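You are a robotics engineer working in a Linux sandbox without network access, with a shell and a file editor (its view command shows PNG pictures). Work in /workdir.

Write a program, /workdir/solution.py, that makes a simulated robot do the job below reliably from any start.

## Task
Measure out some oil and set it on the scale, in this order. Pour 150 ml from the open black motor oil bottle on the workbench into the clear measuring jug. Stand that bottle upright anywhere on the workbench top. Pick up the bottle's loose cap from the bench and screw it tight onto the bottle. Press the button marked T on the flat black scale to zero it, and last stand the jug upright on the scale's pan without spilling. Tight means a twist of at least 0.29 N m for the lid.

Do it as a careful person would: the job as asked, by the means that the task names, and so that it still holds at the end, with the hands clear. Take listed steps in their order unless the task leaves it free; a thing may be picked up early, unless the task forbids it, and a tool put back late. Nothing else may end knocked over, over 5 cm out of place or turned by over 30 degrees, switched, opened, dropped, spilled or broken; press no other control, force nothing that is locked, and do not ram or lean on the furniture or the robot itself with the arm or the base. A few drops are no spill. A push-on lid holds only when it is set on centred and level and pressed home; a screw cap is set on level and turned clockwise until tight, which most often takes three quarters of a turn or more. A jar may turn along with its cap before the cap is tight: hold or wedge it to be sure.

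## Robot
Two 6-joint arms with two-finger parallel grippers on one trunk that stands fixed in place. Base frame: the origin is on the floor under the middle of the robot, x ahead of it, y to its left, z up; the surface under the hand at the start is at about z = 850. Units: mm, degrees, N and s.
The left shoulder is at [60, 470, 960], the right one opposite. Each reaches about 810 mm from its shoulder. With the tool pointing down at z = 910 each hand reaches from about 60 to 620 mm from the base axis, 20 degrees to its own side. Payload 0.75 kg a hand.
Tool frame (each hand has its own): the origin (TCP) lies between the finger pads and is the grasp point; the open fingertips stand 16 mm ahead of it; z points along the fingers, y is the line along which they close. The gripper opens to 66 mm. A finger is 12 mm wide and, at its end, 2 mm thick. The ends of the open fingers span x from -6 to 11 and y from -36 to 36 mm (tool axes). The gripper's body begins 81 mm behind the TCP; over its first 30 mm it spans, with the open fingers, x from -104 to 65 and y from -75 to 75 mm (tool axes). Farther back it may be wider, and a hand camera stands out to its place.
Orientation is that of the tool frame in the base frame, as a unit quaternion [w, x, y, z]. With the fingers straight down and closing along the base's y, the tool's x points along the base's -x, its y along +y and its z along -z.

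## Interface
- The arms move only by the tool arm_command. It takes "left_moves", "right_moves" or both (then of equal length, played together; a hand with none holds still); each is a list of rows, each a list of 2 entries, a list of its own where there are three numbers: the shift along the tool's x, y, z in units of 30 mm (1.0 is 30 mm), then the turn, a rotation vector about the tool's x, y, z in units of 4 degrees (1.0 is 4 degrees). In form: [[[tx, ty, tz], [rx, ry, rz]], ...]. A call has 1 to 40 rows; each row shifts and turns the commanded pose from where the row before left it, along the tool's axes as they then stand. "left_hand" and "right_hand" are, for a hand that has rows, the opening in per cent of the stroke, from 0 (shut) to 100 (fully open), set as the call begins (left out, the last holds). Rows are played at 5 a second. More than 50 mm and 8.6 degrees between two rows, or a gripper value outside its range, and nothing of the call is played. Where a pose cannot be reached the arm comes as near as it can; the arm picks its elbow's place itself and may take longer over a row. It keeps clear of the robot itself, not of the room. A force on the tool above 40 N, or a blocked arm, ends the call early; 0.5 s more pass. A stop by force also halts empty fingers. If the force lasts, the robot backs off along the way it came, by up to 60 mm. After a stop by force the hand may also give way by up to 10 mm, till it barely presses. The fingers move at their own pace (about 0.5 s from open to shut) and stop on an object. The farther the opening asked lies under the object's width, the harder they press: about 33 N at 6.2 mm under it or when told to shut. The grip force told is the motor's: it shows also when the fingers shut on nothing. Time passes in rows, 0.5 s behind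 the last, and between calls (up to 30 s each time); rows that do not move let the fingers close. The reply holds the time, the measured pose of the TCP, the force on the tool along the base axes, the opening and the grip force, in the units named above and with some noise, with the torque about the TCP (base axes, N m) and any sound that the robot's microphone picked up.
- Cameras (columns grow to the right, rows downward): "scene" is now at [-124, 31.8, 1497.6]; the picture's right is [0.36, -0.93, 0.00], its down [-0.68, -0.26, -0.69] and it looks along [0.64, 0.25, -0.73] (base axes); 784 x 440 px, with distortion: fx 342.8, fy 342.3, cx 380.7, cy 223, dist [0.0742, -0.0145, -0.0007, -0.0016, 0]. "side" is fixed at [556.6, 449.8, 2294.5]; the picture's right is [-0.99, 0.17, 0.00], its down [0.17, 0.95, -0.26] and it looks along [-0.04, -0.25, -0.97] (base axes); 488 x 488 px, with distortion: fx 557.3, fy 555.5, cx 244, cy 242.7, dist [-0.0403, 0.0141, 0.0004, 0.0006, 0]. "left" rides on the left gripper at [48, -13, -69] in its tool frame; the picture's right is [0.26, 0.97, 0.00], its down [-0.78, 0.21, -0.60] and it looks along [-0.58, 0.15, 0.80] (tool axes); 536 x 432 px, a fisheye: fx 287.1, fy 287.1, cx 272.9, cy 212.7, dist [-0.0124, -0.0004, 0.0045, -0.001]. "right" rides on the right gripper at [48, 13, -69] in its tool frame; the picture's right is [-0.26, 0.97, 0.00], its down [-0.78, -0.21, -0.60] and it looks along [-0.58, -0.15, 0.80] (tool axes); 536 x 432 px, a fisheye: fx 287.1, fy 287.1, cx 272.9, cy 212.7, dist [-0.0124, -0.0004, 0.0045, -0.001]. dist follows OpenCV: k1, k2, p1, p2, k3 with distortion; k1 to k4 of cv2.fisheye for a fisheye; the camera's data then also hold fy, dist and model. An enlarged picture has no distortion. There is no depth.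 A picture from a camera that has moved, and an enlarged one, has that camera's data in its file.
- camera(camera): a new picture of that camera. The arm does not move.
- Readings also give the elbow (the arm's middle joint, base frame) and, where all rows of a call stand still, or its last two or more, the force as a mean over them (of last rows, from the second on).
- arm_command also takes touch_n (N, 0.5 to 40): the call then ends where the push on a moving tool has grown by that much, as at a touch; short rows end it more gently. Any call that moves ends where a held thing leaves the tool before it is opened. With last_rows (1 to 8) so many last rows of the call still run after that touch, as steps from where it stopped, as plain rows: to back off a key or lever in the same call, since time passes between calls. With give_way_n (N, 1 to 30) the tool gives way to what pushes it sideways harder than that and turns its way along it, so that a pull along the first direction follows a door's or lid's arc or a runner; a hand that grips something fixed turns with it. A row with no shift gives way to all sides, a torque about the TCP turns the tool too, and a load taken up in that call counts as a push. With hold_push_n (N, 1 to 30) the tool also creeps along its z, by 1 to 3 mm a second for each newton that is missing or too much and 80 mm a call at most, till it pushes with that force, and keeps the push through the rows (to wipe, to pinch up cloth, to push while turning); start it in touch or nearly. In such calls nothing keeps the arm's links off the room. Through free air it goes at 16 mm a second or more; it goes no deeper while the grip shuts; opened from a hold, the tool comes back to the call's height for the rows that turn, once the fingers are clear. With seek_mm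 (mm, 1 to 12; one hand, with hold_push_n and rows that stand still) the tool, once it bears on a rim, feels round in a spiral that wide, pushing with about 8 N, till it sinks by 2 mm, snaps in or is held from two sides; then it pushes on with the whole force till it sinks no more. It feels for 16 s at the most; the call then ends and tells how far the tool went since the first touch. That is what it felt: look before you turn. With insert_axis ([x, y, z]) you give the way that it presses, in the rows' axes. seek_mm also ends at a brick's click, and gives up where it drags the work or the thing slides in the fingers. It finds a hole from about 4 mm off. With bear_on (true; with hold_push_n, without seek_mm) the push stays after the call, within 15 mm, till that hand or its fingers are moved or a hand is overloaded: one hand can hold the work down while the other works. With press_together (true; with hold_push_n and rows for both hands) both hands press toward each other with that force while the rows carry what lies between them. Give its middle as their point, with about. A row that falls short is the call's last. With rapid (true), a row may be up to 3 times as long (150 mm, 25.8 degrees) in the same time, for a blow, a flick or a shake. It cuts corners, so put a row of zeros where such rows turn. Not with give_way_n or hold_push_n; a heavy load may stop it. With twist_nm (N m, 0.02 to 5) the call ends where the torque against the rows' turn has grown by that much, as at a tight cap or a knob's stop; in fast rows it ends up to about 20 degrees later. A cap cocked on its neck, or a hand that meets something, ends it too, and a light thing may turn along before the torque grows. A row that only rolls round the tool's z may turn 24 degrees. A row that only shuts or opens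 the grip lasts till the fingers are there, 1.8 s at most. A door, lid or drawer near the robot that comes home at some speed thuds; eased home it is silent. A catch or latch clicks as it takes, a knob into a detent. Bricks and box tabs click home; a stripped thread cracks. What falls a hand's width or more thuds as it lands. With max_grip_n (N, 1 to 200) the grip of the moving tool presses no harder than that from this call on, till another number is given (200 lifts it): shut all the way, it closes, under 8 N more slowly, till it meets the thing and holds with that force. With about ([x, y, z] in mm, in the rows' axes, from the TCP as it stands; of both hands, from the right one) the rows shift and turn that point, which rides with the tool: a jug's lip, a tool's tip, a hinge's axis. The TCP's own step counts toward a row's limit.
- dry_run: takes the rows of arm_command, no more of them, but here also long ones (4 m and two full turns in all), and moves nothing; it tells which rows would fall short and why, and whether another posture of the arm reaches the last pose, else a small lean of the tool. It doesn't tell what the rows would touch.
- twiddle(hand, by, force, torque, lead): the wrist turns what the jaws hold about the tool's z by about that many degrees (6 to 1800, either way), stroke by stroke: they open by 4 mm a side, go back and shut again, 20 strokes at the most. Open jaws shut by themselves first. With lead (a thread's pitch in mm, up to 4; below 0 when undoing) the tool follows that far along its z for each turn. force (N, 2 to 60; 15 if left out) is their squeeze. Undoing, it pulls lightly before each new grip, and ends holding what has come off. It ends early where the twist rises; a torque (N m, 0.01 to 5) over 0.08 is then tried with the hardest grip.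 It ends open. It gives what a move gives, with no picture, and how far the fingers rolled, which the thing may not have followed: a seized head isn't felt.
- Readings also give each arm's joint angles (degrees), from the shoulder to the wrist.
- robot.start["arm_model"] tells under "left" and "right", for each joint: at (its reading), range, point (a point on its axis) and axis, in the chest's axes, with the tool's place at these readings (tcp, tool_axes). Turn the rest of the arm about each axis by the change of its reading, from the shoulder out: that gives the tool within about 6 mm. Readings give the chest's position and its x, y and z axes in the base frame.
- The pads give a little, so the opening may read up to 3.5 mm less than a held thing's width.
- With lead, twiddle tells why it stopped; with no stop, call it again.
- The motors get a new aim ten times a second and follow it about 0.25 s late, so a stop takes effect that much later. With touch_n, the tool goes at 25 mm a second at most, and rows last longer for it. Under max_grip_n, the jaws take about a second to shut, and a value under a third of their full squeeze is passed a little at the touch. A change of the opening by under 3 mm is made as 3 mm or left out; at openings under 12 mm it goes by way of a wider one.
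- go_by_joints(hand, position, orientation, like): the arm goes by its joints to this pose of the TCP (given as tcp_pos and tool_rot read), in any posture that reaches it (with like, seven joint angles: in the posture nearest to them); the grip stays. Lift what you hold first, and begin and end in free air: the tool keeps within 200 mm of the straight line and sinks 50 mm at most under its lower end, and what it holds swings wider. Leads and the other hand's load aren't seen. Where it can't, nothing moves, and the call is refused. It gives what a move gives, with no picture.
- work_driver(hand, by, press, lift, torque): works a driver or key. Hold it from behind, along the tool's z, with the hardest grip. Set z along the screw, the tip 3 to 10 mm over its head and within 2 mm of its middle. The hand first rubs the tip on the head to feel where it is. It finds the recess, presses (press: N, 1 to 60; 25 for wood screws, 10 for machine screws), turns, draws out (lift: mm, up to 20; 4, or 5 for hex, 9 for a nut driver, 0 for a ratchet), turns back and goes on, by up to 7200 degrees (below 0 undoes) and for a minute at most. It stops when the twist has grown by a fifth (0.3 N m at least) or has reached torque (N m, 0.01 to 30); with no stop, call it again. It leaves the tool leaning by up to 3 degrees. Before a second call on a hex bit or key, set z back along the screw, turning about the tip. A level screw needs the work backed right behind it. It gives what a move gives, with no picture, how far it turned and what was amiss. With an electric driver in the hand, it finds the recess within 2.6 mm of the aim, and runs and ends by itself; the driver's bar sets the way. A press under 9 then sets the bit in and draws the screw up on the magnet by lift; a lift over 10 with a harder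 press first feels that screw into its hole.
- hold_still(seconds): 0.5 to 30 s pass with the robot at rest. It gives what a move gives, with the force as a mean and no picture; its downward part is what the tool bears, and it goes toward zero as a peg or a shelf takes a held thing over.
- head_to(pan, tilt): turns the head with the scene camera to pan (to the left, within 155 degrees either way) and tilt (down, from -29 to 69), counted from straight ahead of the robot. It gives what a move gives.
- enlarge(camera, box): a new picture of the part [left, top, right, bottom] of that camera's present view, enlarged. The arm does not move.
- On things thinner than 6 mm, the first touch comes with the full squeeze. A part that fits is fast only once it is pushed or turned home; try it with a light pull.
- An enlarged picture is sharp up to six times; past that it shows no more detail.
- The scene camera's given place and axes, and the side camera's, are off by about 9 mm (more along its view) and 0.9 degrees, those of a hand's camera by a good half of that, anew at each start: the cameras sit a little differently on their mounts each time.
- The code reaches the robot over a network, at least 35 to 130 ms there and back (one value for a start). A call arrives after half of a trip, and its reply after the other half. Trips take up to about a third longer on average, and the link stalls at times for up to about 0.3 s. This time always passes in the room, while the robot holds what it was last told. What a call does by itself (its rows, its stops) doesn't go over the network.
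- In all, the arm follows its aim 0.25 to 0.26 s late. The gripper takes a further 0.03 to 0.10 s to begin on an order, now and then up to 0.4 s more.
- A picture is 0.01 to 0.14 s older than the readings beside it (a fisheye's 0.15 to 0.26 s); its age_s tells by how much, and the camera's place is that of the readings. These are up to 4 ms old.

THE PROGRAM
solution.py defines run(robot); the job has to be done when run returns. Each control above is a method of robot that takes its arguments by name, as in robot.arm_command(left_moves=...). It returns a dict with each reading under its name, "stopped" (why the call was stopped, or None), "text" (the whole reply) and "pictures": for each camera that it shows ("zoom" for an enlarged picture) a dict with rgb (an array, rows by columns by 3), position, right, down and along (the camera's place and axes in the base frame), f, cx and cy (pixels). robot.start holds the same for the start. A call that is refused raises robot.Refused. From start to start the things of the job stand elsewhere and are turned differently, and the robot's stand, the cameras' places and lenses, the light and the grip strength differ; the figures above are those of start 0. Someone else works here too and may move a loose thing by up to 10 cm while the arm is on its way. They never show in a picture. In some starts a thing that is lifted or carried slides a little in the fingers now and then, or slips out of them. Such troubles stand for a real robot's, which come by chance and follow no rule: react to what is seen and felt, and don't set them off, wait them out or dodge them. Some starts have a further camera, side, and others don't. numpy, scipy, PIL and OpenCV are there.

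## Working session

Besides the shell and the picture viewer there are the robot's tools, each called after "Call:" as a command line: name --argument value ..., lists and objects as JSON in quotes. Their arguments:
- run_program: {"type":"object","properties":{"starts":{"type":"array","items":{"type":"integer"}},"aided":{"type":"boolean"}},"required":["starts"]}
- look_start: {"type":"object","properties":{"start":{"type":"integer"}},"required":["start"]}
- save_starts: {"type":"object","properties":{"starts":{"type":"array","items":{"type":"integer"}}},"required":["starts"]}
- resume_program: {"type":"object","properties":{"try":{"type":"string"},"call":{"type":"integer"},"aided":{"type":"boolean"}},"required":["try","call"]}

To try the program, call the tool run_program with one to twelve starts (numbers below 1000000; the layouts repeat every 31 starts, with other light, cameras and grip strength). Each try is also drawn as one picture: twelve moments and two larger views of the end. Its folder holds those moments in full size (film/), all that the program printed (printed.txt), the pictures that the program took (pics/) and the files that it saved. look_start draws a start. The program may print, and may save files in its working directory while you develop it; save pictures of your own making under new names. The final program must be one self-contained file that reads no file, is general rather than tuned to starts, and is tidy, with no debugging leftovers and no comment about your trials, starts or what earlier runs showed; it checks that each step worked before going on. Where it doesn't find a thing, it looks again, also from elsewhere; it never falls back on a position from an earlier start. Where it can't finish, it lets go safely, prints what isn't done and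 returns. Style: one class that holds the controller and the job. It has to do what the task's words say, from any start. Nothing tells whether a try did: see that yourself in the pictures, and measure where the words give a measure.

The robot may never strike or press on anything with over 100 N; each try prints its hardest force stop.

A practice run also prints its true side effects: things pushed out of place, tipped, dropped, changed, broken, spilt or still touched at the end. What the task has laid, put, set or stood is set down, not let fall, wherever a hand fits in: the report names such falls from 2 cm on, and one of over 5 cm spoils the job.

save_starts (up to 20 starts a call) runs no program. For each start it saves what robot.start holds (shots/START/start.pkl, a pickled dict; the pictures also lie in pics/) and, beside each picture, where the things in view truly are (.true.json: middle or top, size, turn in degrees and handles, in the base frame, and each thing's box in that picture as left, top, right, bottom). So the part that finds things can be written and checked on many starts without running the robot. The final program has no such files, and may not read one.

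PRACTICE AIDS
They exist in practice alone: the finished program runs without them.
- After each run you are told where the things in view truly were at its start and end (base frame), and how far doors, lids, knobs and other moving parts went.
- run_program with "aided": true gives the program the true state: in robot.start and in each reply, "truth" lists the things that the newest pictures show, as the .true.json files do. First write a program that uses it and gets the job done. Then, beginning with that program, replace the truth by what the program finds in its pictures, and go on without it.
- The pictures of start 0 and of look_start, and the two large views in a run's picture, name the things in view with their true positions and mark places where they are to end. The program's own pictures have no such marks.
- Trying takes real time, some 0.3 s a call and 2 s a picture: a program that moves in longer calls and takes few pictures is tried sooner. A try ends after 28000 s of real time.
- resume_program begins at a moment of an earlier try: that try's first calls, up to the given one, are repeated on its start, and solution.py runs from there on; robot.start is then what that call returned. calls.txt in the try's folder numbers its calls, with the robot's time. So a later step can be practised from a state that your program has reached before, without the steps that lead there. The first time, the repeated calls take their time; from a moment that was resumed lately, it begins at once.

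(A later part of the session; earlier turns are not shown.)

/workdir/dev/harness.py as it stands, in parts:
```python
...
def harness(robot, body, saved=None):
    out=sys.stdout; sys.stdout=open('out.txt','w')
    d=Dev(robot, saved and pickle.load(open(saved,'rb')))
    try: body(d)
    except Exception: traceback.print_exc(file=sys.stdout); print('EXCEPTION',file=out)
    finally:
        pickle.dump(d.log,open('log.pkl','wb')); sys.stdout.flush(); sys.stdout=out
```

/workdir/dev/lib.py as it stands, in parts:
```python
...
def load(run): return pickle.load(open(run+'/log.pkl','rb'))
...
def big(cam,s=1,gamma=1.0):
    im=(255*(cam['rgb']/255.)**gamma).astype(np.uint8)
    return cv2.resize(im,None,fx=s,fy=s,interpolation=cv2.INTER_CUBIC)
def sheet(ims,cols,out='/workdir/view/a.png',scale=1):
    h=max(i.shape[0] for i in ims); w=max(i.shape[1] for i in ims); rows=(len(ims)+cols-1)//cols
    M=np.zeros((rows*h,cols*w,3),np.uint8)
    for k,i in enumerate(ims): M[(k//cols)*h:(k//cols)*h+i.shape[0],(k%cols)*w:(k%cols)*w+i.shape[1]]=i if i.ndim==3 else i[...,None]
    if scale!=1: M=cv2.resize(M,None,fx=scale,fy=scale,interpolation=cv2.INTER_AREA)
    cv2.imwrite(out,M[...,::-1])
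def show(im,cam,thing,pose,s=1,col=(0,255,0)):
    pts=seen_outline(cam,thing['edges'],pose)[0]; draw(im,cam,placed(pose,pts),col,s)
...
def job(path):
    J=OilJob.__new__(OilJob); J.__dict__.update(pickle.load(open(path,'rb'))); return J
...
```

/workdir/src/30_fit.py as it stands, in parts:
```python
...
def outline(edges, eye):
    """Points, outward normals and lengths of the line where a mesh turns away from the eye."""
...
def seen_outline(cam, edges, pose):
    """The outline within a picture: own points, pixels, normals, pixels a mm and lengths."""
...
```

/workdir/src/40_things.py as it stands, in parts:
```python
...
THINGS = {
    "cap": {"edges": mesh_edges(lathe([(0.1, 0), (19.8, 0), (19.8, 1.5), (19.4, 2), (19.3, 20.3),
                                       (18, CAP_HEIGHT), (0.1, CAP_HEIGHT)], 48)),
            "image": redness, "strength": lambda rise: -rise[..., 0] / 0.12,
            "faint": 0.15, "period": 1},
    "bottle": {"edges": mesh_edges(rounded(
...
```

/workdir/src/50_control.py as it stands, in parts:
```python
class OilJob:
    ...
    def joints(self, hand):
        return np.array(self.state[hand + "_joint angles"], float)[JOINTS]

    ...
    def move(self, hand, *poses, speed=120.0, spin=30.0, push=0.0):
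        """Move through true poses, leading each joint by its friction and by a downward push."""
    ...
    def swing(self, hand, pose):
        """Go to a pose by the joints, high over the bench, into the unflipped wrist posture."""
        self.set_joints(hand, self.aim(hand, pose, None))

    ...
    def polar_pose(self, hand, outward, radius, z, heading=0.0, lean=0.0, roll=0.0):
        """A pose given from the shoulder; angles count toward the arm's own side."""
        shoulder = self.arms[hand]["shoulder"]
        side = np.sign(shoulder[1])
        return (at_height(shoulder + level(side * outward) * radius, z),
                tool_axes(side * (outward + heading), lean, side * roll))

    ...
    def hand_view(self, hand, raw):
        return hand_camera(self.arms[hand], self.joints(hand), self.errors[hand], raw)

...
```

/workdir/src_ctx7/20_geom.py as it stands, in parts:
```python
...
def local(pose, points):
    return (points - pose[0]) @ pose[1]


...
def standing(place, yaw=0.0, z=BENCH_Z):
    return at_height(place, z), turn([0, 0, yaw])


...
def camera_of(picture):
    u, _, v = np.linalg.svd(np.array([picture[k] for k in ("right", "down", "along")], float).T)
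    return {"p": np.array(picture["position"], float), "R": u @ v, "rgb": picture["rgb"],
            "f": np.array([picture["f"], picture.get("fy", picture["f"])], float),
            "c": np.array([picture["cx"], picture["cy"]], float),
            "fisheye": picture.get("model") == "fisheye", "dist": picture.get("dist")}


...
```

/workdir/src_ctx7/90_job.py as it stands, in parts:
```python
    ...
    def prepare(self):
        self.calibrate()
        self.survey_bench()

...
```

```bash
cd /workdir && cat dev/harness.py dev/full.py dev/e19.py dev/b.sh dev/mk.sh dev/s.sh dev/r.sh dev/lib.py dev/sub.py; cat dev/e21.py; ls; ls tries 2>/dev/null | tail
```

```text
import sys, pickle, time, traceback
np.set_printoptions(suppress=True, precision=1, linewidth=200)
class Dev(OilJob):
    def __init__(s, robot, saved=None):
        s.log=[]; s.truth={}; s.n=0; s.tag=''
        if saved is None: OilJob.__init__(s, robot)
        else:
            s.__dict__.update(saved); s.robot=robot; s.state.update(robot.start); s.log=[]; s.n=0; s.__dict__.setdefault('loads',{h:np.array([0,.7,.3,0,0,0]) for h in HANDS})
        s.see(robot.start)
    def see(s,r):
        for t in r.get('truth',[]) or []: s.truth[t['name']]=t
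    def call(s, name, **kw):
        r=OilJob.call(s,name,**kw); s.n+=1; s.see(r)
        if r.get('pictures'): s.log.append((s.n,s.tag,{k:v for k,v in s.state.items() if k not in('pictures','truth','arm_model')},r['pictures'],dict(s.truth),s.head_error.copy(),dict(s.errors)))
        known=('time_s','left_','right_','chest','head pan','taken')
        ex=[l for l in r['text'].split('\n') if l and not l.startswith(known+('stops so far',)) and 'joints allow' not in l and 'of its own' not in l]
        hs=[h for h in HANDS if h+'_moves' in kw or kw.get('hand')==h]
        for h in hs:
            p,R=s.pose(h); o={k:v for k,v in kw.items() if k not in('left_moves','right_moves','position','orientation','like','hand')}
            print(f"#{s.n} t={s.state['time_s']} {name} {h[0]} n={len(kw.get(h+'_moves',[]))} {o or ''} p={p} q={s.joints(h)} F={s.state[h+'_contact_force']} M={s.state[h+'_moment']} o={s.state[h+'_opening']} g={s.state[h+'_grasp_force']}")
        if ex or r.get('stopped'): print(f'#{s.n}   TEXT',ex,r.get('stopped'))
        return r
    def snapshot(s,name):
        pickle.dump({k:v for k,v in s.__dict__.items() if k not in('robot','log')},open(name+'.pkl','wb')); print('SNAP',name,'at call',s.n)
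    def true(s,name,key='centre'): return np.array(s.truth[name][key],float)
    def tell(s,*names):
        s.look()
        for n in names: print('TRUTH',{k:v for k,v in s.truth[n].items() if k not in('size',)})
def harness(robot, body, saved=None):
    out=sys.stdout; sys.stdout=open('out.txt','w')
    d=Dev(robot, saved and pickle.load(open(saved,'rb')))
    try: body(d)
    except Exception: traceback.print_exc(file=sys.stdout); print('EXCEPTION',file=out)
    finally:
        pickle.dump(d.log,open('log.pkl','wb')); sys.stdout.flush(); sys.stdout=out
NAMES=('motor oil bottle','lid','measuring jug')
def attempt(s,step,tries=4):
    print('=== STEP',step.__name__,'t',s.state['time_s'],'real',round(time.time()-T0)); s.tag=step.__name__
    ok=OilJob.attempt(s,step,tries)
    s.look(); print('=== END',step.__name__,ok,{n[:3]:(t.get('centre'),t.get('yaw'),t.get('tilt')) for n,t in s.truth.items() if n in NAMES or 'scale' in n})
    print('=== BELIEF',{n:(p[0].round(1).tolist(),round(heading_of(p))) for n,p in s.things.items()})
    if step.__name__=='weigh_jug' and 'scale' in s.things: s.tag='display'; s.enlarge(placed(s.things['scale'],np.array([[-86,0,18.]])))
    s.snapshot(step.__name__); sys.stdout.flush(); return ok
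Dev.attempt=attempt
def logged(name,fmt):
    f=getattr(OilJob,name)
    def g(s,*a,**k):
        r=f(s,*a,**k); print('   >',name,fmt(s,a,r)); return r
    setattr(Dev,name,g)
logged('read_jug',lambda s,a,r:f"t={s.state['time_s']} tilt={tilt_of(s.held_pose('left')):.2f} V={s.oil_ml:.1f}")
logged('find',lambda s,a,r:f"{a[0]} {r[0]} {heading_of(r):.1f}")
logged('look_down_at',lambda s,a,r:f"{a[0]} {r[0]} {heading_of(r):.1f}")
logged('check_held',lambda s,a,r:f"{s.held[a[0]][0]} at {s.held_pose(a[0])[0]} tilt {tilt_of(s.held_pose(a[0])):.1f} tcp-in-thing {inverse(s.held[a[0]][1])[0]} slid {r:.0f} o={s.state[a[0]+'_opening']}")
logged('cap_on_neck',lambda s,a,r:f"{r}")
logged('turn_cap',lambda s,a,r:f"{r}")
for nm in ('start_cap','ready_bottle','hold_bottle','put_jug_at','put_bottle_at'): logged(nm,lambda s,a,r:(s.look(),'DONE',{n[:3]:(t.get('centre'),t.get('yaw'),t.get('tilt')) for n,t in s.truth.items() if n in NAMES})[1:])
logged('choose_way',lambda s,a,r:'') if False else None
T0=time.time()
_refit=refit
def refit(name,cam,pose):
    r=_refit(name,cam,pose); print(f"   ~ refit {name} {'hand' if cam['fisheye'] else 'head'} fit={r[1]:.2f} moved={gap(r[0],pose)[0]:.1f},{gap(r[0],pose)[1]:.1f} at {r[0][0][:2]}"); return r
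_fo=fit_outline
def fit_outline(cam,thing,guesses,spread,*a):
    r=_fo(cam,thing,guesses,spread,*a)
    if list(spread[:3]) not in([8,8,0],[3,3,0]): print(f"   ~ part {list(spread[:3])} n={len(guesses)} {r[0][0]} {r[1]:.2f}")
    elif list(spread[:3])==[3,3,0] and r[1]<1.3: print(f"   ~ readjug {r[1]:.2f}")
    return r
def run(robot): harness(robot, lambda d: d.work())
#!/bin/bash
# build a dev program: all of src without its run(), the harness and the named parts
cd /workdir; (cat src/*.py | python3 -c "import sys; s=sys.stdin.read(); print(s[:s.rindex('def run(robot)')])"; cat dev/harness.py dev/full.py "$@") > solution.py; python3 -m py_compile solution.py && echo built
#!/bin/bash
cd /workdir; cat "$@" > solution.py; python3 -m py_compile solution.py && echo built
#!/bin/bash
# short summary of runs: steps, mishaps, texts
for r in /workdir/runs/$1*; do echo "##### $(basename $r)"; grep -E "^(Mishap|Not done|The job|Poured|Traceback|[A-Za-z]*Error)|TEXT" $r/out.txt | grep -v -E "TEXT \['stops so far[^']*'\] None|changed by as much as|heard: click" | cut -c1-${2:-150} | uniq; done
#!/bin/bash
# r.sh RUN FROM TO [width]: calls FROM..TO of a run
awk -v a=$2 -v b=$3 '/^#[0-9]+/{n=substr($1,2)+0} n>=a&&n<=b' /workdir/runs/$1/out.txt | grep -v -E "TEXT \['stops so far[^']*'\] None" | sed -e "s/arm_command //; s/go_by_joints/gbj/; s/the force on the tool changed by as much.*/TOUCH/; s/  */ /g; s/'//g" | cut -c1-${4:-170}
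import pickle, glob, sys, time
exec(''.join(open(f).read() for f in sorted(glob.glob('/workdir/src/[1-4]*.py'))))
np.set_printoptions(suppress=True,precision=2,linewidth=200)
def load(run): return pickle.load(open(run+'/log.pkl','rb'))
def scene_cam(e,key=None):
    p=e[3]; return shifted(camera_of(p.get('zoom',p.get('scene'))),e[5])
def ring(c,r,z,n=72): return at_height(c,z)+level(np.arange(n)*360/n)*r
def draw(im,cam,P,col=(0,255,0),s=1,dots=True):
    uv=(project(cam,np.reshape(P,(-1,3)))+0.5)*s-0.5
    for u,v in uv:
        if abs(u)<1e4 and abs(v)<1e4: cv2.circle(im,(int(u*16),int(v*16)),14,col,-1,cv2.LINE_AA,4)
def big(cam,s=1,gamma=1.0):
    im=(255*(cam['rgb']/255.)**gamma).astype(np.uint8)
    return cv2.resize(im,None,fx=s,fy=s,interpolation=cv2.INTER_CUBIC)
def sheet(ims,cols,out='/workdir/view/a.png',scale=1):
    h=max(i.shape[0] for i in ims); w=max(i.shape[1] for i in ims); rows=(len(ims)+cols-1)//cols
    M=np.zeros((rows*h,cols*w,3),np.uint8)
    for k,i in enumerate(ims): M[(k//cols)*h:(k//cols)*h+i.shape[0],(k%cols)*w:(k%cols)*w+i.shape[1]]=i if i.ndim==3 else i[...,None]
    if scale!=1: M=cv2.resize(M,None,fx=scale,fy=scale,interpolation=cv2.INTER_AREA)
    cv2.imwrite(out,M[...,::-1])
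def show(im,cam,thing,pose,s=1,col=(0,255,0)):
    pts=seen_outline(cam,thing['edges'],pose)[0]; draw(im,cam,placed(pose,pts),col,s)
def crop(im,uv,h):
    u,v=int(uv[0]),int(uv[1]); P=cv2.copyMakeBorder(im,h,h,h,h,cv2.BORDER_CONSTANT)
    u=min(max(u,0),im.shape[1]); v=min(max(v,0),im.shape[0]); return P[v:v+2*h,u:u+2*h]
exec(''.join(open(f).read() for f in sorted(glob.glob('/workdir/src/[5-9]*.py'))))
def job(path):
    J=OilJob.__new__(OilJob); J.__dict__.update(pickle.load(open(path,'rb'))); return J
def plane(cam,pose,ur,vr,step=0.4,gamma=0.6,grid=20):
    U,V=np.meshgrid(np.arange(*ur,step),np.arange(vr[1],vr[0],-step)); im=drape([cam],placed(pose,np.stack([U,0*U,V],-1)))[0]
    im=(255*(im.clip(0,255)/255)**gamma).astype(np.uint8).copy(); o=im.copy()
    for u in range(-400,400,grid):
        x=int((u-ur[0])/step); y=int((vr[1]-u)/step)
        cv2.line(o,(x,0),(x,2000),(0,255,0),1); cv2.line(o,(0,y),(2000,y),(0,255,0),1); cv2.putText(im,str(u),(x,10),0,0.35,(255,0,0)); cv2.putText(im,str(u),(0,y),0,0.35,(255,0,0))
    return cv2.addWeighted(im,0.75,o,0.25,0)
def sub(path, old, new):
    path='/workdir/src/'+path; s=open(path).read(); assert s.count(old)==1, (path, old, s.count(old)); open(path,'w').write(s.replace(old,new))
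def between(path, start, end, new):
    path='/workdir/src/'+path; s=open(path).read(); a=s.index(start); b=len(s) if end is None else s.index(end,a+1); open(path,'w').write(s[:a]+new+s[b:])
def body(d):
    d.things['jug']=standing([383.1,97.1],81.6); d.things['scale']=standing([397.6,-90],0.2)
    d.held['right']='jug',relative(d.pose('right'),standing([384,96.8],81.6,878))
    d.note_sliding('right',np.array([0,0.9,-7.9,-0.9,6.9,2.9]))
    print('pose',d.pose('right')[0],d.torques('right'),d.loads['right'])
    hand,grasp,goal=d.jug_choice([d.pan()]); print(hand,goal[0],heading_of(goal))
    poses=d.carry_path('jug',goal); print([p[0] for p in poses])
    play=d.play
    def slow(hand,rows,**o):
        for i in range(0,len(rows),2):
            play(hand,rows[i:i+2],**o); d.look(); t=d.truth['measuring jug']; print('   jug',t['centre'],t['yaw'],t['tilt'])
    d.play=slow
    d.move('right',*[d.holding_at('right',p) for p in poses],speed=70.,spin=20.)
LOADS=[0,0,0,0,0,0.]
def run(robot): harness(robot, body, '/workdir/runs/033_start157/zero_scale.pkl')
__pycache__
dev
pics
runs
shots
solution.py
src
src_ctx3
src_ctx4
src_ctx5
src_ctx6
src_ctx7
src_holder
start0
tmp_disp.png
tmp_fits.pkl
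view
```

```bash
cd /workdir && cp -r src src_ctx8 && ls runs | tail -14; grep -n -E "refit|find|Mishap|STEP" runs/035_start171/out.txt | head -60; cat dev/v39.py | head -40
```

```text
033_start174
034_start157
035_start157
035_start158
035_start159
035_start166
035_start170
035_start171
035_start175
035_start177
035_start179
035_start180
035_start181
035_start182
1:=== STEP prepare t 0.0 real 0
27:=== STEP pour_oil t 99.5 real 218
28:   ~ refit cap head fit=1.76 moved=0.5,0.0 at [295.6 321.5]
29:   ~ refit cap head fit=0.54 moved=0.5,0.0 at [314.6 646.9]
30:   ~ refit cap head fit=0.11 moved=4.7,0.0 at [361.1 682.3]
31:   ~ refit cap head fit=0.38 moved=0.4,0.0 at [ 434.3 -100.4]
32:   > find cap [295.6 321.5 850. ] 0.0
33:   ~ refit bottle head fit=0.94 moved=1.2,0.6 at [403.1 492.4]
34:   ~ refit bottle head fit=0.60 moved=1.7,0.0 at [270.3 665.3]
35:   ~ refit bottle head fit=0.56 moved=4.1,0.2 at [418.5 505.2]
36:   ~ refit bottle head fit=0.31 moved=2.9,0.3 at [274.1 -13.9]
37:   ~ refit bottle head fit=0.94 moved=1.3,0.6 at [403.2 492.5]
38:   ~ refit bottle head fit=0.62 moved=0.6,0.3 at [268.9 651.9]
39:   ~ refit bottle head fit=0.57 moved=4.4,0.3 at [418.2 505. ]
40:   ~ refit bottle head fit=0.31 moved=2.8,0.3 at [274.1 -13.9]
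43:   ~ refit bottle hand fit=1.00 moved=4.9,1.3 at [283. 358.]
44:   ~ refit bottle hand fit=0.90 moved=7.5,0.6 at [329.2 405.3]
45:   ~ refit bottle hand fit=1.58 moved=3.2,0.9 at [334.3 457.2]
46:   ~ refit bottle hand fit=0.43 moved=1.2,0.7 at [254.3 236.7]
47:   > find bottle [334.3 457.2 850. ] 21.9
48:   ~ refit jug head fit=1.82 moved=0.3,0.6 at [330.3 153.3]
49:   ~ refit jug head fit=0.55 moved=1.2,1.0 at [290.3 695.7]
50:   ~ refit jug head fit=0.42 moved=0.7,2.0 at [432.7 623.8]
51:   ~ refit jug head fit=0.32 moved=0.7,3.1 at [519.1 491.9]
52:   > find jug [330.3 153.3 850. ] 153.6
53:   ~ refit scale head fit=1.79 moved=0.9,0.4 at [347.9 -36.5]
54:   ~ refit scale head fit=0.52 moved=0.9,0.3 at [308.5 -35.8]
55:   ~ refit scale head fit=0.36 moved=0.8,0.3 at [381.2 -47.8]
56:   ~ refit scale head fit=0.42 moved=1.0,0.3 at [ 284.6 -230.6]
57:   > find scale [347.9 -36.5 850. ] 0.4
61:   ~ refit bottle head fit=0.36 moved=4.1,1.9 at [338.2 458.4]
62:   ~ refit bottle hand fit=0.08 moved=2.2,0.1 at [336.4 458. ]
63:Mishap: the bottle is no longer where it was.
72:   ~ refit cap head fit=1.75 moved=0.1,0.0 at [295.6 321.4]
73:   > find cap [295.6 321.4 850. ] 0.0
74:   ~ refit bottle head fit=0.38 moved=3.1,2.0 at [337.3 457.7]
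75:   ~ refit bottle head fit=0.94 moved=1.2,0.5 at [403.1 492.5]
76:   ~ refit bottle head fit=0.60 moved=1.1,0.0 at [270.7 665.9]
77:   ~ refit bottle head fit=0.54 moved=2.6,0.2 at [419.6 506.2]
78:   ~ refit bottle head fit=0.31 moved=2.9,0.3 at [274.1 -14. ]
79:   ~ refit bottle head fit=0.94 moved=1.2,0.6 at [403.1 492.5]
80:   ~ refit bottle head fit=0.61 moved=1.3,0.0 at [270.5 665.7]
81:   ~ refit bottle head fit=0.57 moved=4.2,0.3 at [418.4 505.2]
82:   ~ refit bottle head fit=0.31 moved=2.9,0.3 at [274.1 -14. ]
85:   ~ refit bottle hand fit=1.06 moved=4.9,1.2 at [283.1 358.3]
86:   ~ refit bottle hand fit=0.90 moved=0.3,1.8 at [321.8 404.6]
87:   ~ refit bottle hand fit=1.64 moved=1.1,0.3 at [333.2 458.7]
88:   ~ refit bottle hand fit=0.64 moved=1.3,2.0 at [511.8  89.7]
89:   > find bottle [333.2 458.7 850. ] 18.3
90:   ~ refit jug head fit=1.79 moved=0.0,0.4 at [330.2 153.3]
91:   > find jug [330.2 153.3 850. ] 153.3
92:   ~ refit scale head fit=1.78 moved=0.1,0.0 at [347.9 -36.4]
93:   > find scale [347.9 -36.4 850. ] 0.4
97:   ~ refit bottle head fit=0.32 moved=4.0,0.6 at [337.1 459.1]
98:   ~ refit bottle hand fit=0.03 moved=2.2,3.1 at [335.2 458. ]
99:Mishap: the bottle is no longer where it was.
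108:   ~ refit cap head fit=1.75 moved=0.0,0.0 at [295.6 321.4]
109:   > find cap [295.6 321.4 850. ] 0.0
110:   ~ refit bottle head fit=0.35 moved=3.6,0.5 at [336.8 458.8]
111:   ~ refit bottle head fit=0.94 moved=1.2,0.6 at [403.1 492.5]
# the special fits under the new measure
exec(open('/workdir/dev/lib.py').read())
import re
out={k:[] for k in('mouth','heldcap','capL','capR','neck+','neck-','readjug')}
for run in sorted(glob.glob('/workdir/runs/033_*'))+sorted(glob.glob('/workdir/runs/031_*')):
    L=load(run); J=job(run+'/prepare.pkl'); T=open(run+'/out.txt').read().split('\n')
    groups=[]; n=0
    for l in T:
        m=re.match(r'#(\d+)',l)
        if m: n=int(m[1])
        m=re.search(r'~ part \[(.*)\] ([\d.]+)',l)
        if m:
            if not groups or groups[-1][0]!=n: groups.append((n,[]))
            groups[-1][1].append((np.array(m[1].split(),float),float(m[2])))
    for n,g in groups:
        e=[e for e in L if e[0]>n and list(e[3])[0] in HANDS][0]; h=list(e[3])[0]
        J.state=dict(e[2]); J.errors=e[6]; cam=J.hand_view(h,camera_of(e[3][h]))
        if len(g)==8:
            R=J.pose(h)[1]@turn([0,180,0])
            p,f=fit_outline(cam,THINGS['cap'],[(g[0][0],R)],[3,3,3,2,2,0]); out['heldcap'].append((f,g[0][1]/.45,0)); g=g[1:]
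        if len(g)!=7: continue
        b=max(g,key=lambda x:x[1]); mouth=b[0][2]<900
        part=MOUTH if mouth else THINGS['cap']
        p,f=fit_outline(cam,part,[standing(b[0]+d,0,850 if mouth else 1055) for d in (0,*4*level(np.arange(0,360,60)))],[5,5,2,0,0,0],(4,2,1.2,1.0))
        f2=max(fit_outline(cam,part,[standing(b[0]+c+d,0,850 if mouth else 1055) for d in (0,*4*level(np.arange(0,360,60)))],[5,5,2,0,0,0],(4,2,1.2,1.0))[1] for c in 45*level(np.arange(0,360,90)))
        out['mouth' if mouth else 'cap'+h[0].upper()].append((f,b[1]/(.52 if mouth else .45),np.linalg.norm(p[0][:2]-b[0][:2]),f2))
for k,v in out.items():
    if v: print(k); print(np.array(v).T)
```

```bash
cd /workdir && cat > dev/v50.py <<'E'
exec(open('/workdir/dev/lib.py').read())
run='/workdir/runs/035_start171'; L=load(run); J=job(run+'/prepare.pkl')
ims=[]
true=standing([403.1,492.4],0)
print([ (e[0],list(e[3])) for e in L if 60<e[0]<110])
for e in L:
    if e[1]=='pour_oil' and list(e[3])[0]=='left':
        J.state=dict(e[2]); J.errors=e[6]; cam=J.hand_view('left',camera_of(e[3]['left'])); im=big(cam,2)
        print(e[4]['motor oil bottle'],cam['p'])
        t=e[4]['motor oil bottle']
        show(im,cam,THINGS['bottle'],standing([334.3,457.2],21.9),2,(255,0,0))
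        show(im,cam,THINGS['bottle'],standing([403.1,492.4],t['yaw']),2)
        p=standing([334.3,457.2],21.9); print(seen_outline(cam,THINGS['bottle']['edges'],p)[4].sum(), outline(THINGS['bottle']['edges'],local(p,cam['p']))[2].sum())
        ims.append(im); break
sheet(ims,1)
E
python3 dev/v50.py
```

```text
[(62, ['right']), (65, ['right']), (67, ['scene']), (68, ['scene']), (69, ['scene']), (70, ['zoom']), (71, ['zoom']), (72, ['zoom']), (73, ['zoom']), (74, ['scene']), (75, ['zoom']), (76, ['zoom']), (77, ['zoom']), (78, ['zoom']), (79, ['scene']), (80, ['zoom']), (81, ['zoom']), (82, ['zoom']), (83, ['zoom']), (86, ['left']), (88, ['scene']), (89, ['zoom']), (90, ['zoom']), (91, ['zoom']), (92, ['zoom']), (93, ['scene']), (94, ['zoom']), (95, ['zoom']), (96, ['zoom']), (97, ['zoom']), (101, ['zoom']), (103, ['left'])]
{'name': 'motor oil bottle', 'centre': [410.0, 492.0, 961.0], 'size': [117.0, 58.0, 223.0], 'yaw': -141.0, 'tilt': 0, 'foot_top_z': [850.0, 1073.0]} [ 275.55  192.51 1207.62]
116.90427875728427 571.3163925001386
```

View /workdir/view/a.png

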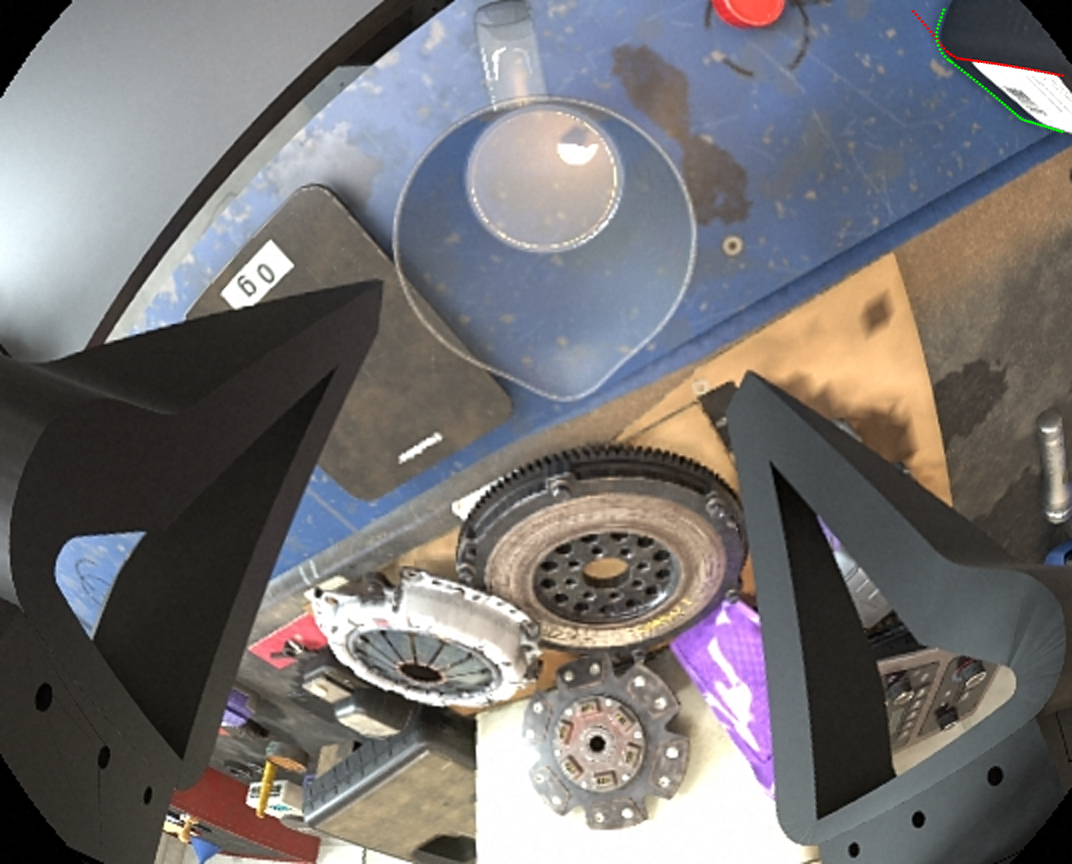

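```bash
cd /workdir && grep -n -E "STEP|Mishap|TEXT" runs/035_start177/out.txt | grep -v "stops so far[^']*'\] None" | cut -c1-260 | head -40
```

```text
1:=== STEP prepare t 0.0 real 0
27:=== STEP pour_oil t 102.1 real 230
171:=== STEP stand_bottle t 232.7 real 972
193:=== STEP tighten_cap t 251.6 real 1000
335:#344   TEXT ['stopped in row 19 (left hand): the torque grew by the amount asked; the commanded pose is now the measured one'] stopped in row 19 (left hand): the torque grew by the amount asked; the commanded pose is now the measured one
359:=== STEP zero_scale t 442.9 real 1243
372:#379   TEXT ['heard: click'] None
379:=== STEP weigh_jug t 463.6 real 1269
404:#403   TEXT ['stopped in row 5 (right hand): the force on the tool passed its limit at 40 N (the readings are from after the stop); the commanded pose is now the measured one'] stopped in row 5 (right hand): the force on the tool passed its limit at 40 N (
405:Mishap: the right arm was stopped on its way: stopped in row 5 (right hand): the force on the tool passed its limit at 40 N (the readings are from after the stop); the commanded pose is now the measured one.
430:#423   TEXT ['stopped in row 4 (right hand): the force on the tool passed its limit at 40 N (the readings are from after the stop); the commanded pose is now the measured one'] stopped in row 4 (right hand): the force on the tool passed its limit at 40 N (
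461:#451   TEXT ['stopped in row 1 (right hand): the force on the tool passed its limit at 40 N (the readings are from after the stop); the commanded pose is now the measured one'] stopped in row 1 (right hand): the force on the tool passed its limit at 40 N (
466:#453   TEXT ['stopped in row 5 (right hand): the force on the tool passed its limit at 40 N (the readings are from after the stop); the commanded pose is now the measured one'] stopped in row 5 (right hand): the force on the tool passed its limit at 40 N (
467:Mishap: the right arm was stopped on its way: stopped in row 5 (right hand): the force on the tool passed its limit at 40 N (the readings are from after the stop); the commanded pose is now the measured one.
478:#462   TEXT ['stopped in row 2 (right hand): the force on the tool passed its limit at 40 N (the readings are from after the stop); the commanded pose is now the measured one'] stopped in row 2 (right hand): the force on the tool passed its limit at 40 N (
485:#466   TEXT ['stopped in row 1 (right hand): the force on the tool passed its limit at 40 N (the readings are from after the stop); the commanded pose is now the measured one'] stopped in row 1 (right hand): the force on the tool passed its limit at 40 N (
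510:#488   TEXT ['stopped in row 1 (right hand): the force on the tool passed its limit at 40 N (the readings are from after the stop); the commanded pose is now the measured one'] stopped in row 1 (right hand): the force on the tool passed its limit at 40 N (
522:#497   TEXT ['stopped in row 5 (right hand): the force on the tool passed its limit at 40 N (the readings are from after the stop); the commanded pose is now the measured one'] stopped in row 5 (right hand): the force on the tool passed its limit at 40 N (
523:Mishap: the right arm was stopped on its way: stopped in row 5 (right hand): the force on the tool passed its limit at 40 N (the readings are from after the stop); the commanded pose is now the measured one.
537:#506   TEXT ['stopped in row 4 (right hand): the force on the tool passed its limit at 40 N (the readings are from after the stop); the commanded pose is now the measured one'] stopped in row 4 (right hand): the force on the tool passed its limit at 40 N (
575:Mishap: the jug is no longer where it was.
```

```bash
cd /workdir && sed -n 379,440p runs/035_start177/out.txt | sed -e "s/arm_command //; s/go_by_joints/gbj/; s/  */ /g" | cut -c1-200
```

```text
=== STEP weigh_jug t 463.6 real 1269
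 ~ refit scale head fit=1.77 moved=1.4,0.0 at [395.9 -92.4]
 > find scale [395.9 -92.4 850. ] -0.2
 ~ refit jug head fit=0.31 moved=1.2,1.7 at [415.3 -84.4]
 ~ refit jug head fit=1.55 moved=0.0,0.0 at [455.1 77. ]
 > find jug [455.1 77. 850. ] 51.1
#387 t=470.6 r n=1 {'right_hand': 57.57575757575757} p=[ 278.3 -622.3 1193. ] q=[-35.3 -10.9 75.2 1.2 115.3 -3.2] F=[8.0, -5.3, 7.5] M=[0.05, -0.12, 0.06] o=37.9 g=0.0
#388 t=473.1 gbj r n=0 p=[ 442.3 -24.8 1134.1] q=[52.2 22.2 53.7 -8.8 63.4 17.8] F=[-14.7, -19.1, -11.6] M=[-0.27, 0.36, 0.01] o=37.9 g=0.1
#389 t=474.9 r n=6 p=[ 494.3 39.5 1029.1] q=[51.9 40.2 44.2 -9.4 53.4 19.3] F=[-18.2, -22.5, -7.3] M=[-0.47, 0.2, -0.07] o=37.9 g=0.1
 ~ refit jug head fit=1.44 moved=0.1,0.1 at [455.1 77.1]
 ~ refit jug hand fit=1.46 moved=4.4,0.5 at [457.6 80.6]
 > look_down_at jug [457.6 80.6 850. ] 50.5
#393 t=477.2 r n=2 p=[ 497.3 40.7 1015.5] q=[ 52. 40.5 46.5 -10.5 50.6 21.3] F=[5.4, 5.8, 7.7] M=[-0.3, 0.33, -0.05] o=37.9 g=0.1
#394 t=477.9 r n=1 p=[ 496.1 41.8 1014.5] q=[ 52.1 40.7 46.1 -10.5 51. 21.3] F=[-18.5, -25.5, -8.1] M=[0.32, -0.19, 0.1] o=37.9 g=0.0
#395 t=478.9 r n=2 p=[ 496. 40.7 1000.9] q=[ 52.2 40.5 49.1 -11.2 48.6 21.9] F=[21.0, 27.4, 5.5] M=[-0.28, 0.32, -0.06] o=37.9 g=0.1
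#396 t=479.9 r n=2 p=[496. 42.4 994.6] q=[ 52.2 40.2 51.2 -11.3 45.9 22.4] F=[15.8, 21.7, 3.6] M=[-0.34, 0.27, -0.04] o=37.9 g=0.1
#397 t=480.6 r n=1 p=[495.2 40.4 989.9] q=[ 52.2 40.2 51.8 -11.5 46. 22.7] F=[-5.1, -6.6, 1.1] M=[0.29, -0.11, 0.07] o=37.9 g=0.1
#398 t=481.6 r n=2 p=[497.1 41.9 980.9] q=[ 52.1 41. 52.1 -11.6 45. 23. ] F=[2.8, 4.5, 6.8] M=[-0.27, 0.33, -0.08] o=37.9 g=0.2
#399 t=482.4 r n=1 p=[496.7 41.4 974.9] q=[ 52.1 40.8 53.6 -11.8 43.6 23.1] F=[19.9, 26.3, 3.4] M=[-0.33, 0.35, -0.04] o=37.9 g=0.1
#400 t=484.4 r n=6 {'right_hand': 0.0} p=[496.8 40.5 976. ] q=[ 52. 40.6 53.9 -11.8 43.4 22.9] F=[17.1, 24.3, 2.2] M=[-0.37, 0.23, -0.12] o=7.3 g=32.7
#401 t=485.7 r n=4 p=[ 497.4 38.7 1001.4] q=[ 51.9 40.4 49.2 -11.2 48.7 21.6] F=[-4.5, -6.3, -11.7] M=[0.16, -0.38, 0.03] o=5.5 g=32.8
 ~ part [4, 1.5, 4] n=6 [ 498.6 39. 1002.5] 1.18
 ~ part [4, 1.5, 4] n=42 [ 498.6 39. 1002.5] 1.18
 > check_held jug at [470.9 81.3 874.2] tilt 5.2 tcp-in-thing [ -7.2 -55.1 124.9] slid 2 o=5.5
#403 t=489.2 r n=16 p=[ 491.4 22.9 1004.7] q=[50.5 40.1 46.6 -6. 56.6 18.1] F=[-19.2, -24.0, -11.7] M=[0.12, -0.34, -0.02] o=5.5 g=33.1
#403 TEXT ['stopped in row 5 (right hand): the force on the tool passed its limit at 40 N (the readings are from after the stop); the commanded pose is now the measured one'] stopped in row 5 (right h
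Mishap: the right arm was stopped on its way: stopped in row 5 (right hand): the force on the tool passed its limit at 40 N (the readings are from after the stop); the commanded pose is now the measur
#404 t=490.4 l n=3 p=[ 274.9 620.2 1195.4] q=[-35. -10.9 75.1 -1.2 117.1 -0.1] F=[-3.3, -3.3, -6.7] M=[0.33, -0.25, 0.06] o=66.0 g=0.1
#405 t=491.8 l n=4 {'left_hand': 100.0} p=[ 274.9 620.2 1195.5] q=[-35. -10.9 75. -1.1 117.2 -0.1] F=[-1.9, -3.1, -5.7] M=[0.31, -0.25, 0.08] o=66.0 g=0.0
#406 t=492.6 gbj l n=0 p=[ 274.9 620.2 1195.5] q=[-35. -10.9 75. -1.1 117.2 -0.1] F=[1.5, 0.5, 0.5] M=[-0.03, 0.08, 0.02] o=66.0 g=0.0
 ~ refit bottle head fit=1.49 moved=0.1,0.0 at [344. 131.2]
 ~ refit scale head fit=1.81 moved=0.0,0.0 at [395.9 -92.4]
 ~ part [4, 1.5, 4] n=6 [ 491.3 24.9 1004.4] 1.18
 ~ part [4, 1.5, 4] n=42 [ 491.3 24.9 1004.4] 1.18
 > check_held jug at [449.7 62.5 879.7] tilt 1.8 tcp-in-thing [ -7.7 -55.9 125.1] slid 1 o=5.5
#410 t=495.8 r n=3 p=[ 494.5 38.6 1005.7] q=[51.6 43.3 41.4 -7.6 57. 19.7] F=[-14.6, -20.0, -11.9] M=[0.03, -0.12, 0.1] o=5.5 g=33.0
 ~ part [4, 1.5, 4] n=6 [ 494.1 38. 1006.3] 1.10
 ~ part [4, 1.5, 4] n=42 [ 494.1 38. 1006.3] 1.10
 > check_held jug at [456.6 79.1 880.8] tilt 0.5 tcp-in-thing [ -7. -55.9 124.5] slid 1 o=5.5
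#412 t=499.4 r n=5 p=[497.4 41. 976.3] q=[51.4 44.5 44.5 -7.5 53.1 20.2] F=[3.2, 5.7, 4.7] M=[-0.57, 0.09, -0.05] o=5.5 g=33.3
#413 t=500.1 r n=1 p=[497.2 39.4 976.1] q=[51.4 44.4 44.5 -8. 53.7 21.3] F=[15.2, 17.5, -3.3] M=[0.3, -0.33, 0.05] o=5.5 g=33.2
#414 t=500.9 r n=1 p=[496.6 38.6 976.3] q=[51.5 44.1 45. -8. 53.5 20.9] F=[24.3, 29.4, 0.8] M=[-0.35, -0.02, -0.05] o=5.5 g=33.0
#415 t=501.8 r n=1 p=[495.8 39.7 980.8] q=[51.5 43.8 45.1 -7.7 53.3 20.9] F=[12.9, 14.7, -5.9] M=[-0.51, 0.13, -0.05] o=5.5 g=33.3
#416 t=503.4 r n=5 p=[495.2 39.6 976.3] q=[51.5 42.9 47.8 -8.1 50.6 21. ] F=[10.6, 14.2, 0.9] M=[-0.18, -0.13, 0.03] o=5.5 g=33.6
#417 t=504.5 r n=3 p=[494.9 39.6 976.3] q=[51.6 42.9 47.9 -8.2 50.6 21. ] F=[0.3, -2.2, -3.9] M=[0.18, -0.39, 0.02] o=5.5 g=33.5
#418 t=506.1 r n=4 {'right_hand': 45.45454545454545} p=[493.8 40.5 976.8] q=[51.7 42.9 47.9 -8.2 50.7 21.2] F=[0.9, 0.6, -3.7] M=[0.03, -0.19, 0.04] o=30.4 g=0.1
#419 t=507.2 r n=3 p=[493.2 40.8 976.7] q=[51.8 42.8 47.8 -8.2 50.8 21.4] F=[5.3, 5.1, 1.3] M=[-0.34, 0.34, -0.07] o=30.4 g=0.1
#420 t=508.8 r n=4 {'right_hand': 100.0} p=[493.1 40.9 977. ] q=[51.8 42.8 47.8 -8.2 50.8 21.5] F=[-4.0, -6.2, -2.7] M=[0.11, 0.01, 0.01] o=66.0 g=0.1
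#421 t=510.2 r n=4 p=[ 492.3 39.9 1002.7] q=[51.8 42.7 43.2 -8. 55.6 21.1] F=[-17.9, -23.6, -8.0] M=[0.24, -0.3, 0.03] o=66.0 g=0.2
#422 t=511.4 r n=3 p=[ 492.9 42.6 1044.1] q=[51.8 46.3 28.6 -6.7 65.9 18.7] F=[-20.7, -25.8, -9.4] M=[0.22, -0.27, -0.05] o=66.0 g=0.1
#423 t=512.6 r n=7 p=[ 486.3 36.5 1057.1] q=[52. 43.5 31.1 -6.7 66.3 18.4] F=[-20.2, -24.2, -12.7] M=[0.22, -0.27, -0.02] o=66.0 g=0.0
#423 TEXT ['stopped in row 4 (right hand): the force on the tool passed its limit at 40 N (the readings are from after the stop); the commanded pose is now the measured one'] stopped in row 4 (right h
#424 t=515.1 gbj r n=0 p=[ 280. -623.1 1194.1] q=[-35.1 -10.7 74.8 1.1 115.3 -3.1] F=[11.5, -7.1, 10.8] M=[-0.32, -0.3, -0.08] o=66.0 g=0.0
 ~ refit scale head fit=1.77 moved=0.1,0.0 at [395.8 -92.4]
 > find scale [395.8 -92.4 850. ] -0.2
 ~ refit jug head fit=0.29 moved=1.2,1.8 at [415.4 -84.4]
 ~ refit jug head fit=1.60 moved=2.2,6.6 at [456.6 83.1]
 > find jug [456.6 83.1 850. ] 43.9
#428 t=520.6 r n=1 {'right_hand': 57.57575757575757} p=[ 277.6 -622.4 1193.5] q=[-35.4 -10.9 75.1 1.3 115.5 -3.2] F=[7.0, -2.2, 3.4] M=[-0.35, -0.29, -0.04] o=37.9 g=0.1
#429 t=523.1 gbj r n=0 p=[ 443.7 -18.2 1134.6] q=[52.5 23.7 51.2 -8.7 64.2 17.7] F=[-13.0, -18.6, -10.0] M=[-0.31, 0.35, -0.01] o=37.9 g=0.2
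#430 t=524.9 r n=6 p=[ 493.7 45.1 1029. ] q=[52.3 41.7 41.4 -9.3 54.9 19. ] F=[-18.4, -23.7, -7.4] M=[-0.29, 0.24, -0.02] o=37.9 g=0.0
#431 t=525.6 r n=1 p=[ 496.9 45.6 1032.6] q=[52.2 41.8 41. -9.5 54.2 19.5] F=[3.0, 4.6, -3.6] M=[-0.29, 0.33, -0.04] o=37.9 g=0.1
```

```bash
cd /workdir && cat > dev/v51.py <<'E'
exec(open('/workdir/dev/lib.py').read())
import re
J=job('/workdir/runs/035_start177/prepare.pkl')
print(J.arms['left'])
rows=[]
for run in sorted(glob.glob('/workdir/runs/03[1-5]_*')):
    T=open(run+'/out.txt').read().split('\n')
    for i,l in enumerate(T):
        m=re.match(r'#(\d+) t=\S+ arm_command (\w) n=(\d+) (\{.*\})? ?p=\[(.*?)\] q=\[(.*?)\] F=\[(.*?)\].* o=(\S+)',l)
        if m:
            q=np.array(m[6].split(),float); F=np.array(m[7].split(','),float)
            stop='passed its limit' in T[i+1]
            rows.append((q[2],np.linalg.norm(F),stop,run[-12:],m[1],m[2],q,float(m[8])))
q3=np.array([r[0] for r in rows]); F=np.array([r[1] for r in rows]); S=np.array([r[2] for r in rows])
for a in range(15,100,5):
    k=(q3>=a)&(q3<a+5)
    if k.any(): print(a,k.sum(),np.percentile(F[k],[50,90,98,100]),S[k].sum())
for r in rows:
    if r[2]: print(r[3:],round(r[1]))
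E
python3 dev/v51.py
```

```text
{'shoulder': array([ 60.1, 469.9, 959.9]), 'upper': np.float64(305.8188352603548), 'fore': np.float64(300.01586624710365), 'tool': np.float64(199.71492182608694), 'crank': np.float64(11.233625716987754), 'sense': array([-1.,  1.,  1., -1.,  1., -1.]), 'range': array([[-175.,  175.],
       [-104.,   70.],
       [   2.,  178.],
       [-175.,  175.],
       [-105.,  126.],
       [-175.,  175.]])}
25 24 [29.27 32.67 33.67 34.39] 0
30 47 [30.33 34.44 35.3  35.51] 1
35 46 [29.27 36.9  38.49 38.96] 2
40 106 [25.76 31.89 37.16 38.48] 4
45 157 [25.76 32.54 35.8  38.15] 2
50 286 [23.01 30.23 33.2  36.18] 0
55 279 [22.49 29.05 31.4  38.35] 1
60 289 [22.57 25.69 27.33 28.93] 1
65 470 [20.49 24.53 25.89 32.16] 2
70 564 [17.64 23.23 24.93 35.4 ] 0
75 501 [ 9.62 21.14 23.76 33.38] 0
80 218 [ 9.23 19.7  21.29 23.54] 0
85 203 [ 9.41 18.41 20.46 24.22] 0
90 210 [ 8.25 17.57 19.31 20.92] 0
95 284 [ 9.47 16.99 19.96 22.77] 0
('031_start147', '305', 'l', array([21.8, 13.5, 69.2, -0.6, 96.7, 21.9]), 37.8) 1
('031_start147', '318', 'l', array([ 36.3,  18.7,  62.1,  -2.2, 102.1,  22.4]), 37.8) 21
('031_start147', '319', 'l', array([36.2, 14.8, 68.8, -2.2, 94.6, 22.5]), 37.8) 12
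('033_start166', '222', 'l', array([ 16. ,   1.3, 149.3,   3.4, -62.8,  -1.2]), 57.1) 1
('033_start166', '230', 'l', array([ 16.9,  -0.8, 148.5,   6.6, -56.9,  -4.6]), 57.3) 4
('035_start177', '403', 'r', array([50.5, 40.1, 46.6, -6. , 56.6, 18.1]), 5.5) 33
('035_start177', '423', 'r', array([52. , 43.5, 31.1, -6.7, 66.3, 18.4]), 66.0) 34
('035_start177', '451', 'r', array([ 52.3,  42.5,  45.3, -11. ,  50.3,  22. ]), 6.6) 5
('035_start177', '453', 'r', array([51.4, 43.7, 44.5, -8.3, 55.1, 19.5]), 6.1) 32
('035_start177', '462', 'r', array([51.5, 47.9, 36.2, -6.6, 58. , 14.5]), 6.1) 13
('035_start177', '466', 'r', array([51.5, 46.7, 40.5, -7. , 54.1, 15. ]), 6.0) 6
('035_start177', '488', 'r', array([ 53.1,  45.8,  37.5, -11.8,  55. ,  23. ]), 37.9) 22
('035_start177', '497', 'r', array([ 52.7,  43.7,  41.7, -11.3,  54. ,  22.1]), 4.5) 35
('035_start177', '506', 'r', array([ 53. ,  45.9,  41.9, -11.8,  51. ,  22.4]), 4.3) 5
('035_start180', '342', 'r', array([ 39.2,  -7. , 121.1, -34.7,  37.8,  67.2]), 4.4) 1
('035_start182', '449', 'l', array([ 55.6,  35.6,  56. , -12.3,  46.4,  24.7]), 3.5) 3
```

```bash
cd /workdir && cat > dev/e22.py <<'E'
def body(d):
    h='right'
    res=[]
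    def P(r,z): return d.polar_pose(h,-15,r,z,0,42)
    d.swing(h,P(560,1090))
    for speed in (80.,40.,20.,10.):
        for tgt in (P(660,1090),P(690,1070),P(690,1120),P(660,1090),P(600,1090)):
            s=d.move(h,tgt,speed=speed); res.append((speed,round(d.joints(h)[2]),round(float(np.linalg.norm(d.state[h+'_contact_force']))),bool(s)))
    print('RES',res)
def run(robot): harness(robot, body)
E
dev/b.sh dev/e22.py
```

```text
built
```

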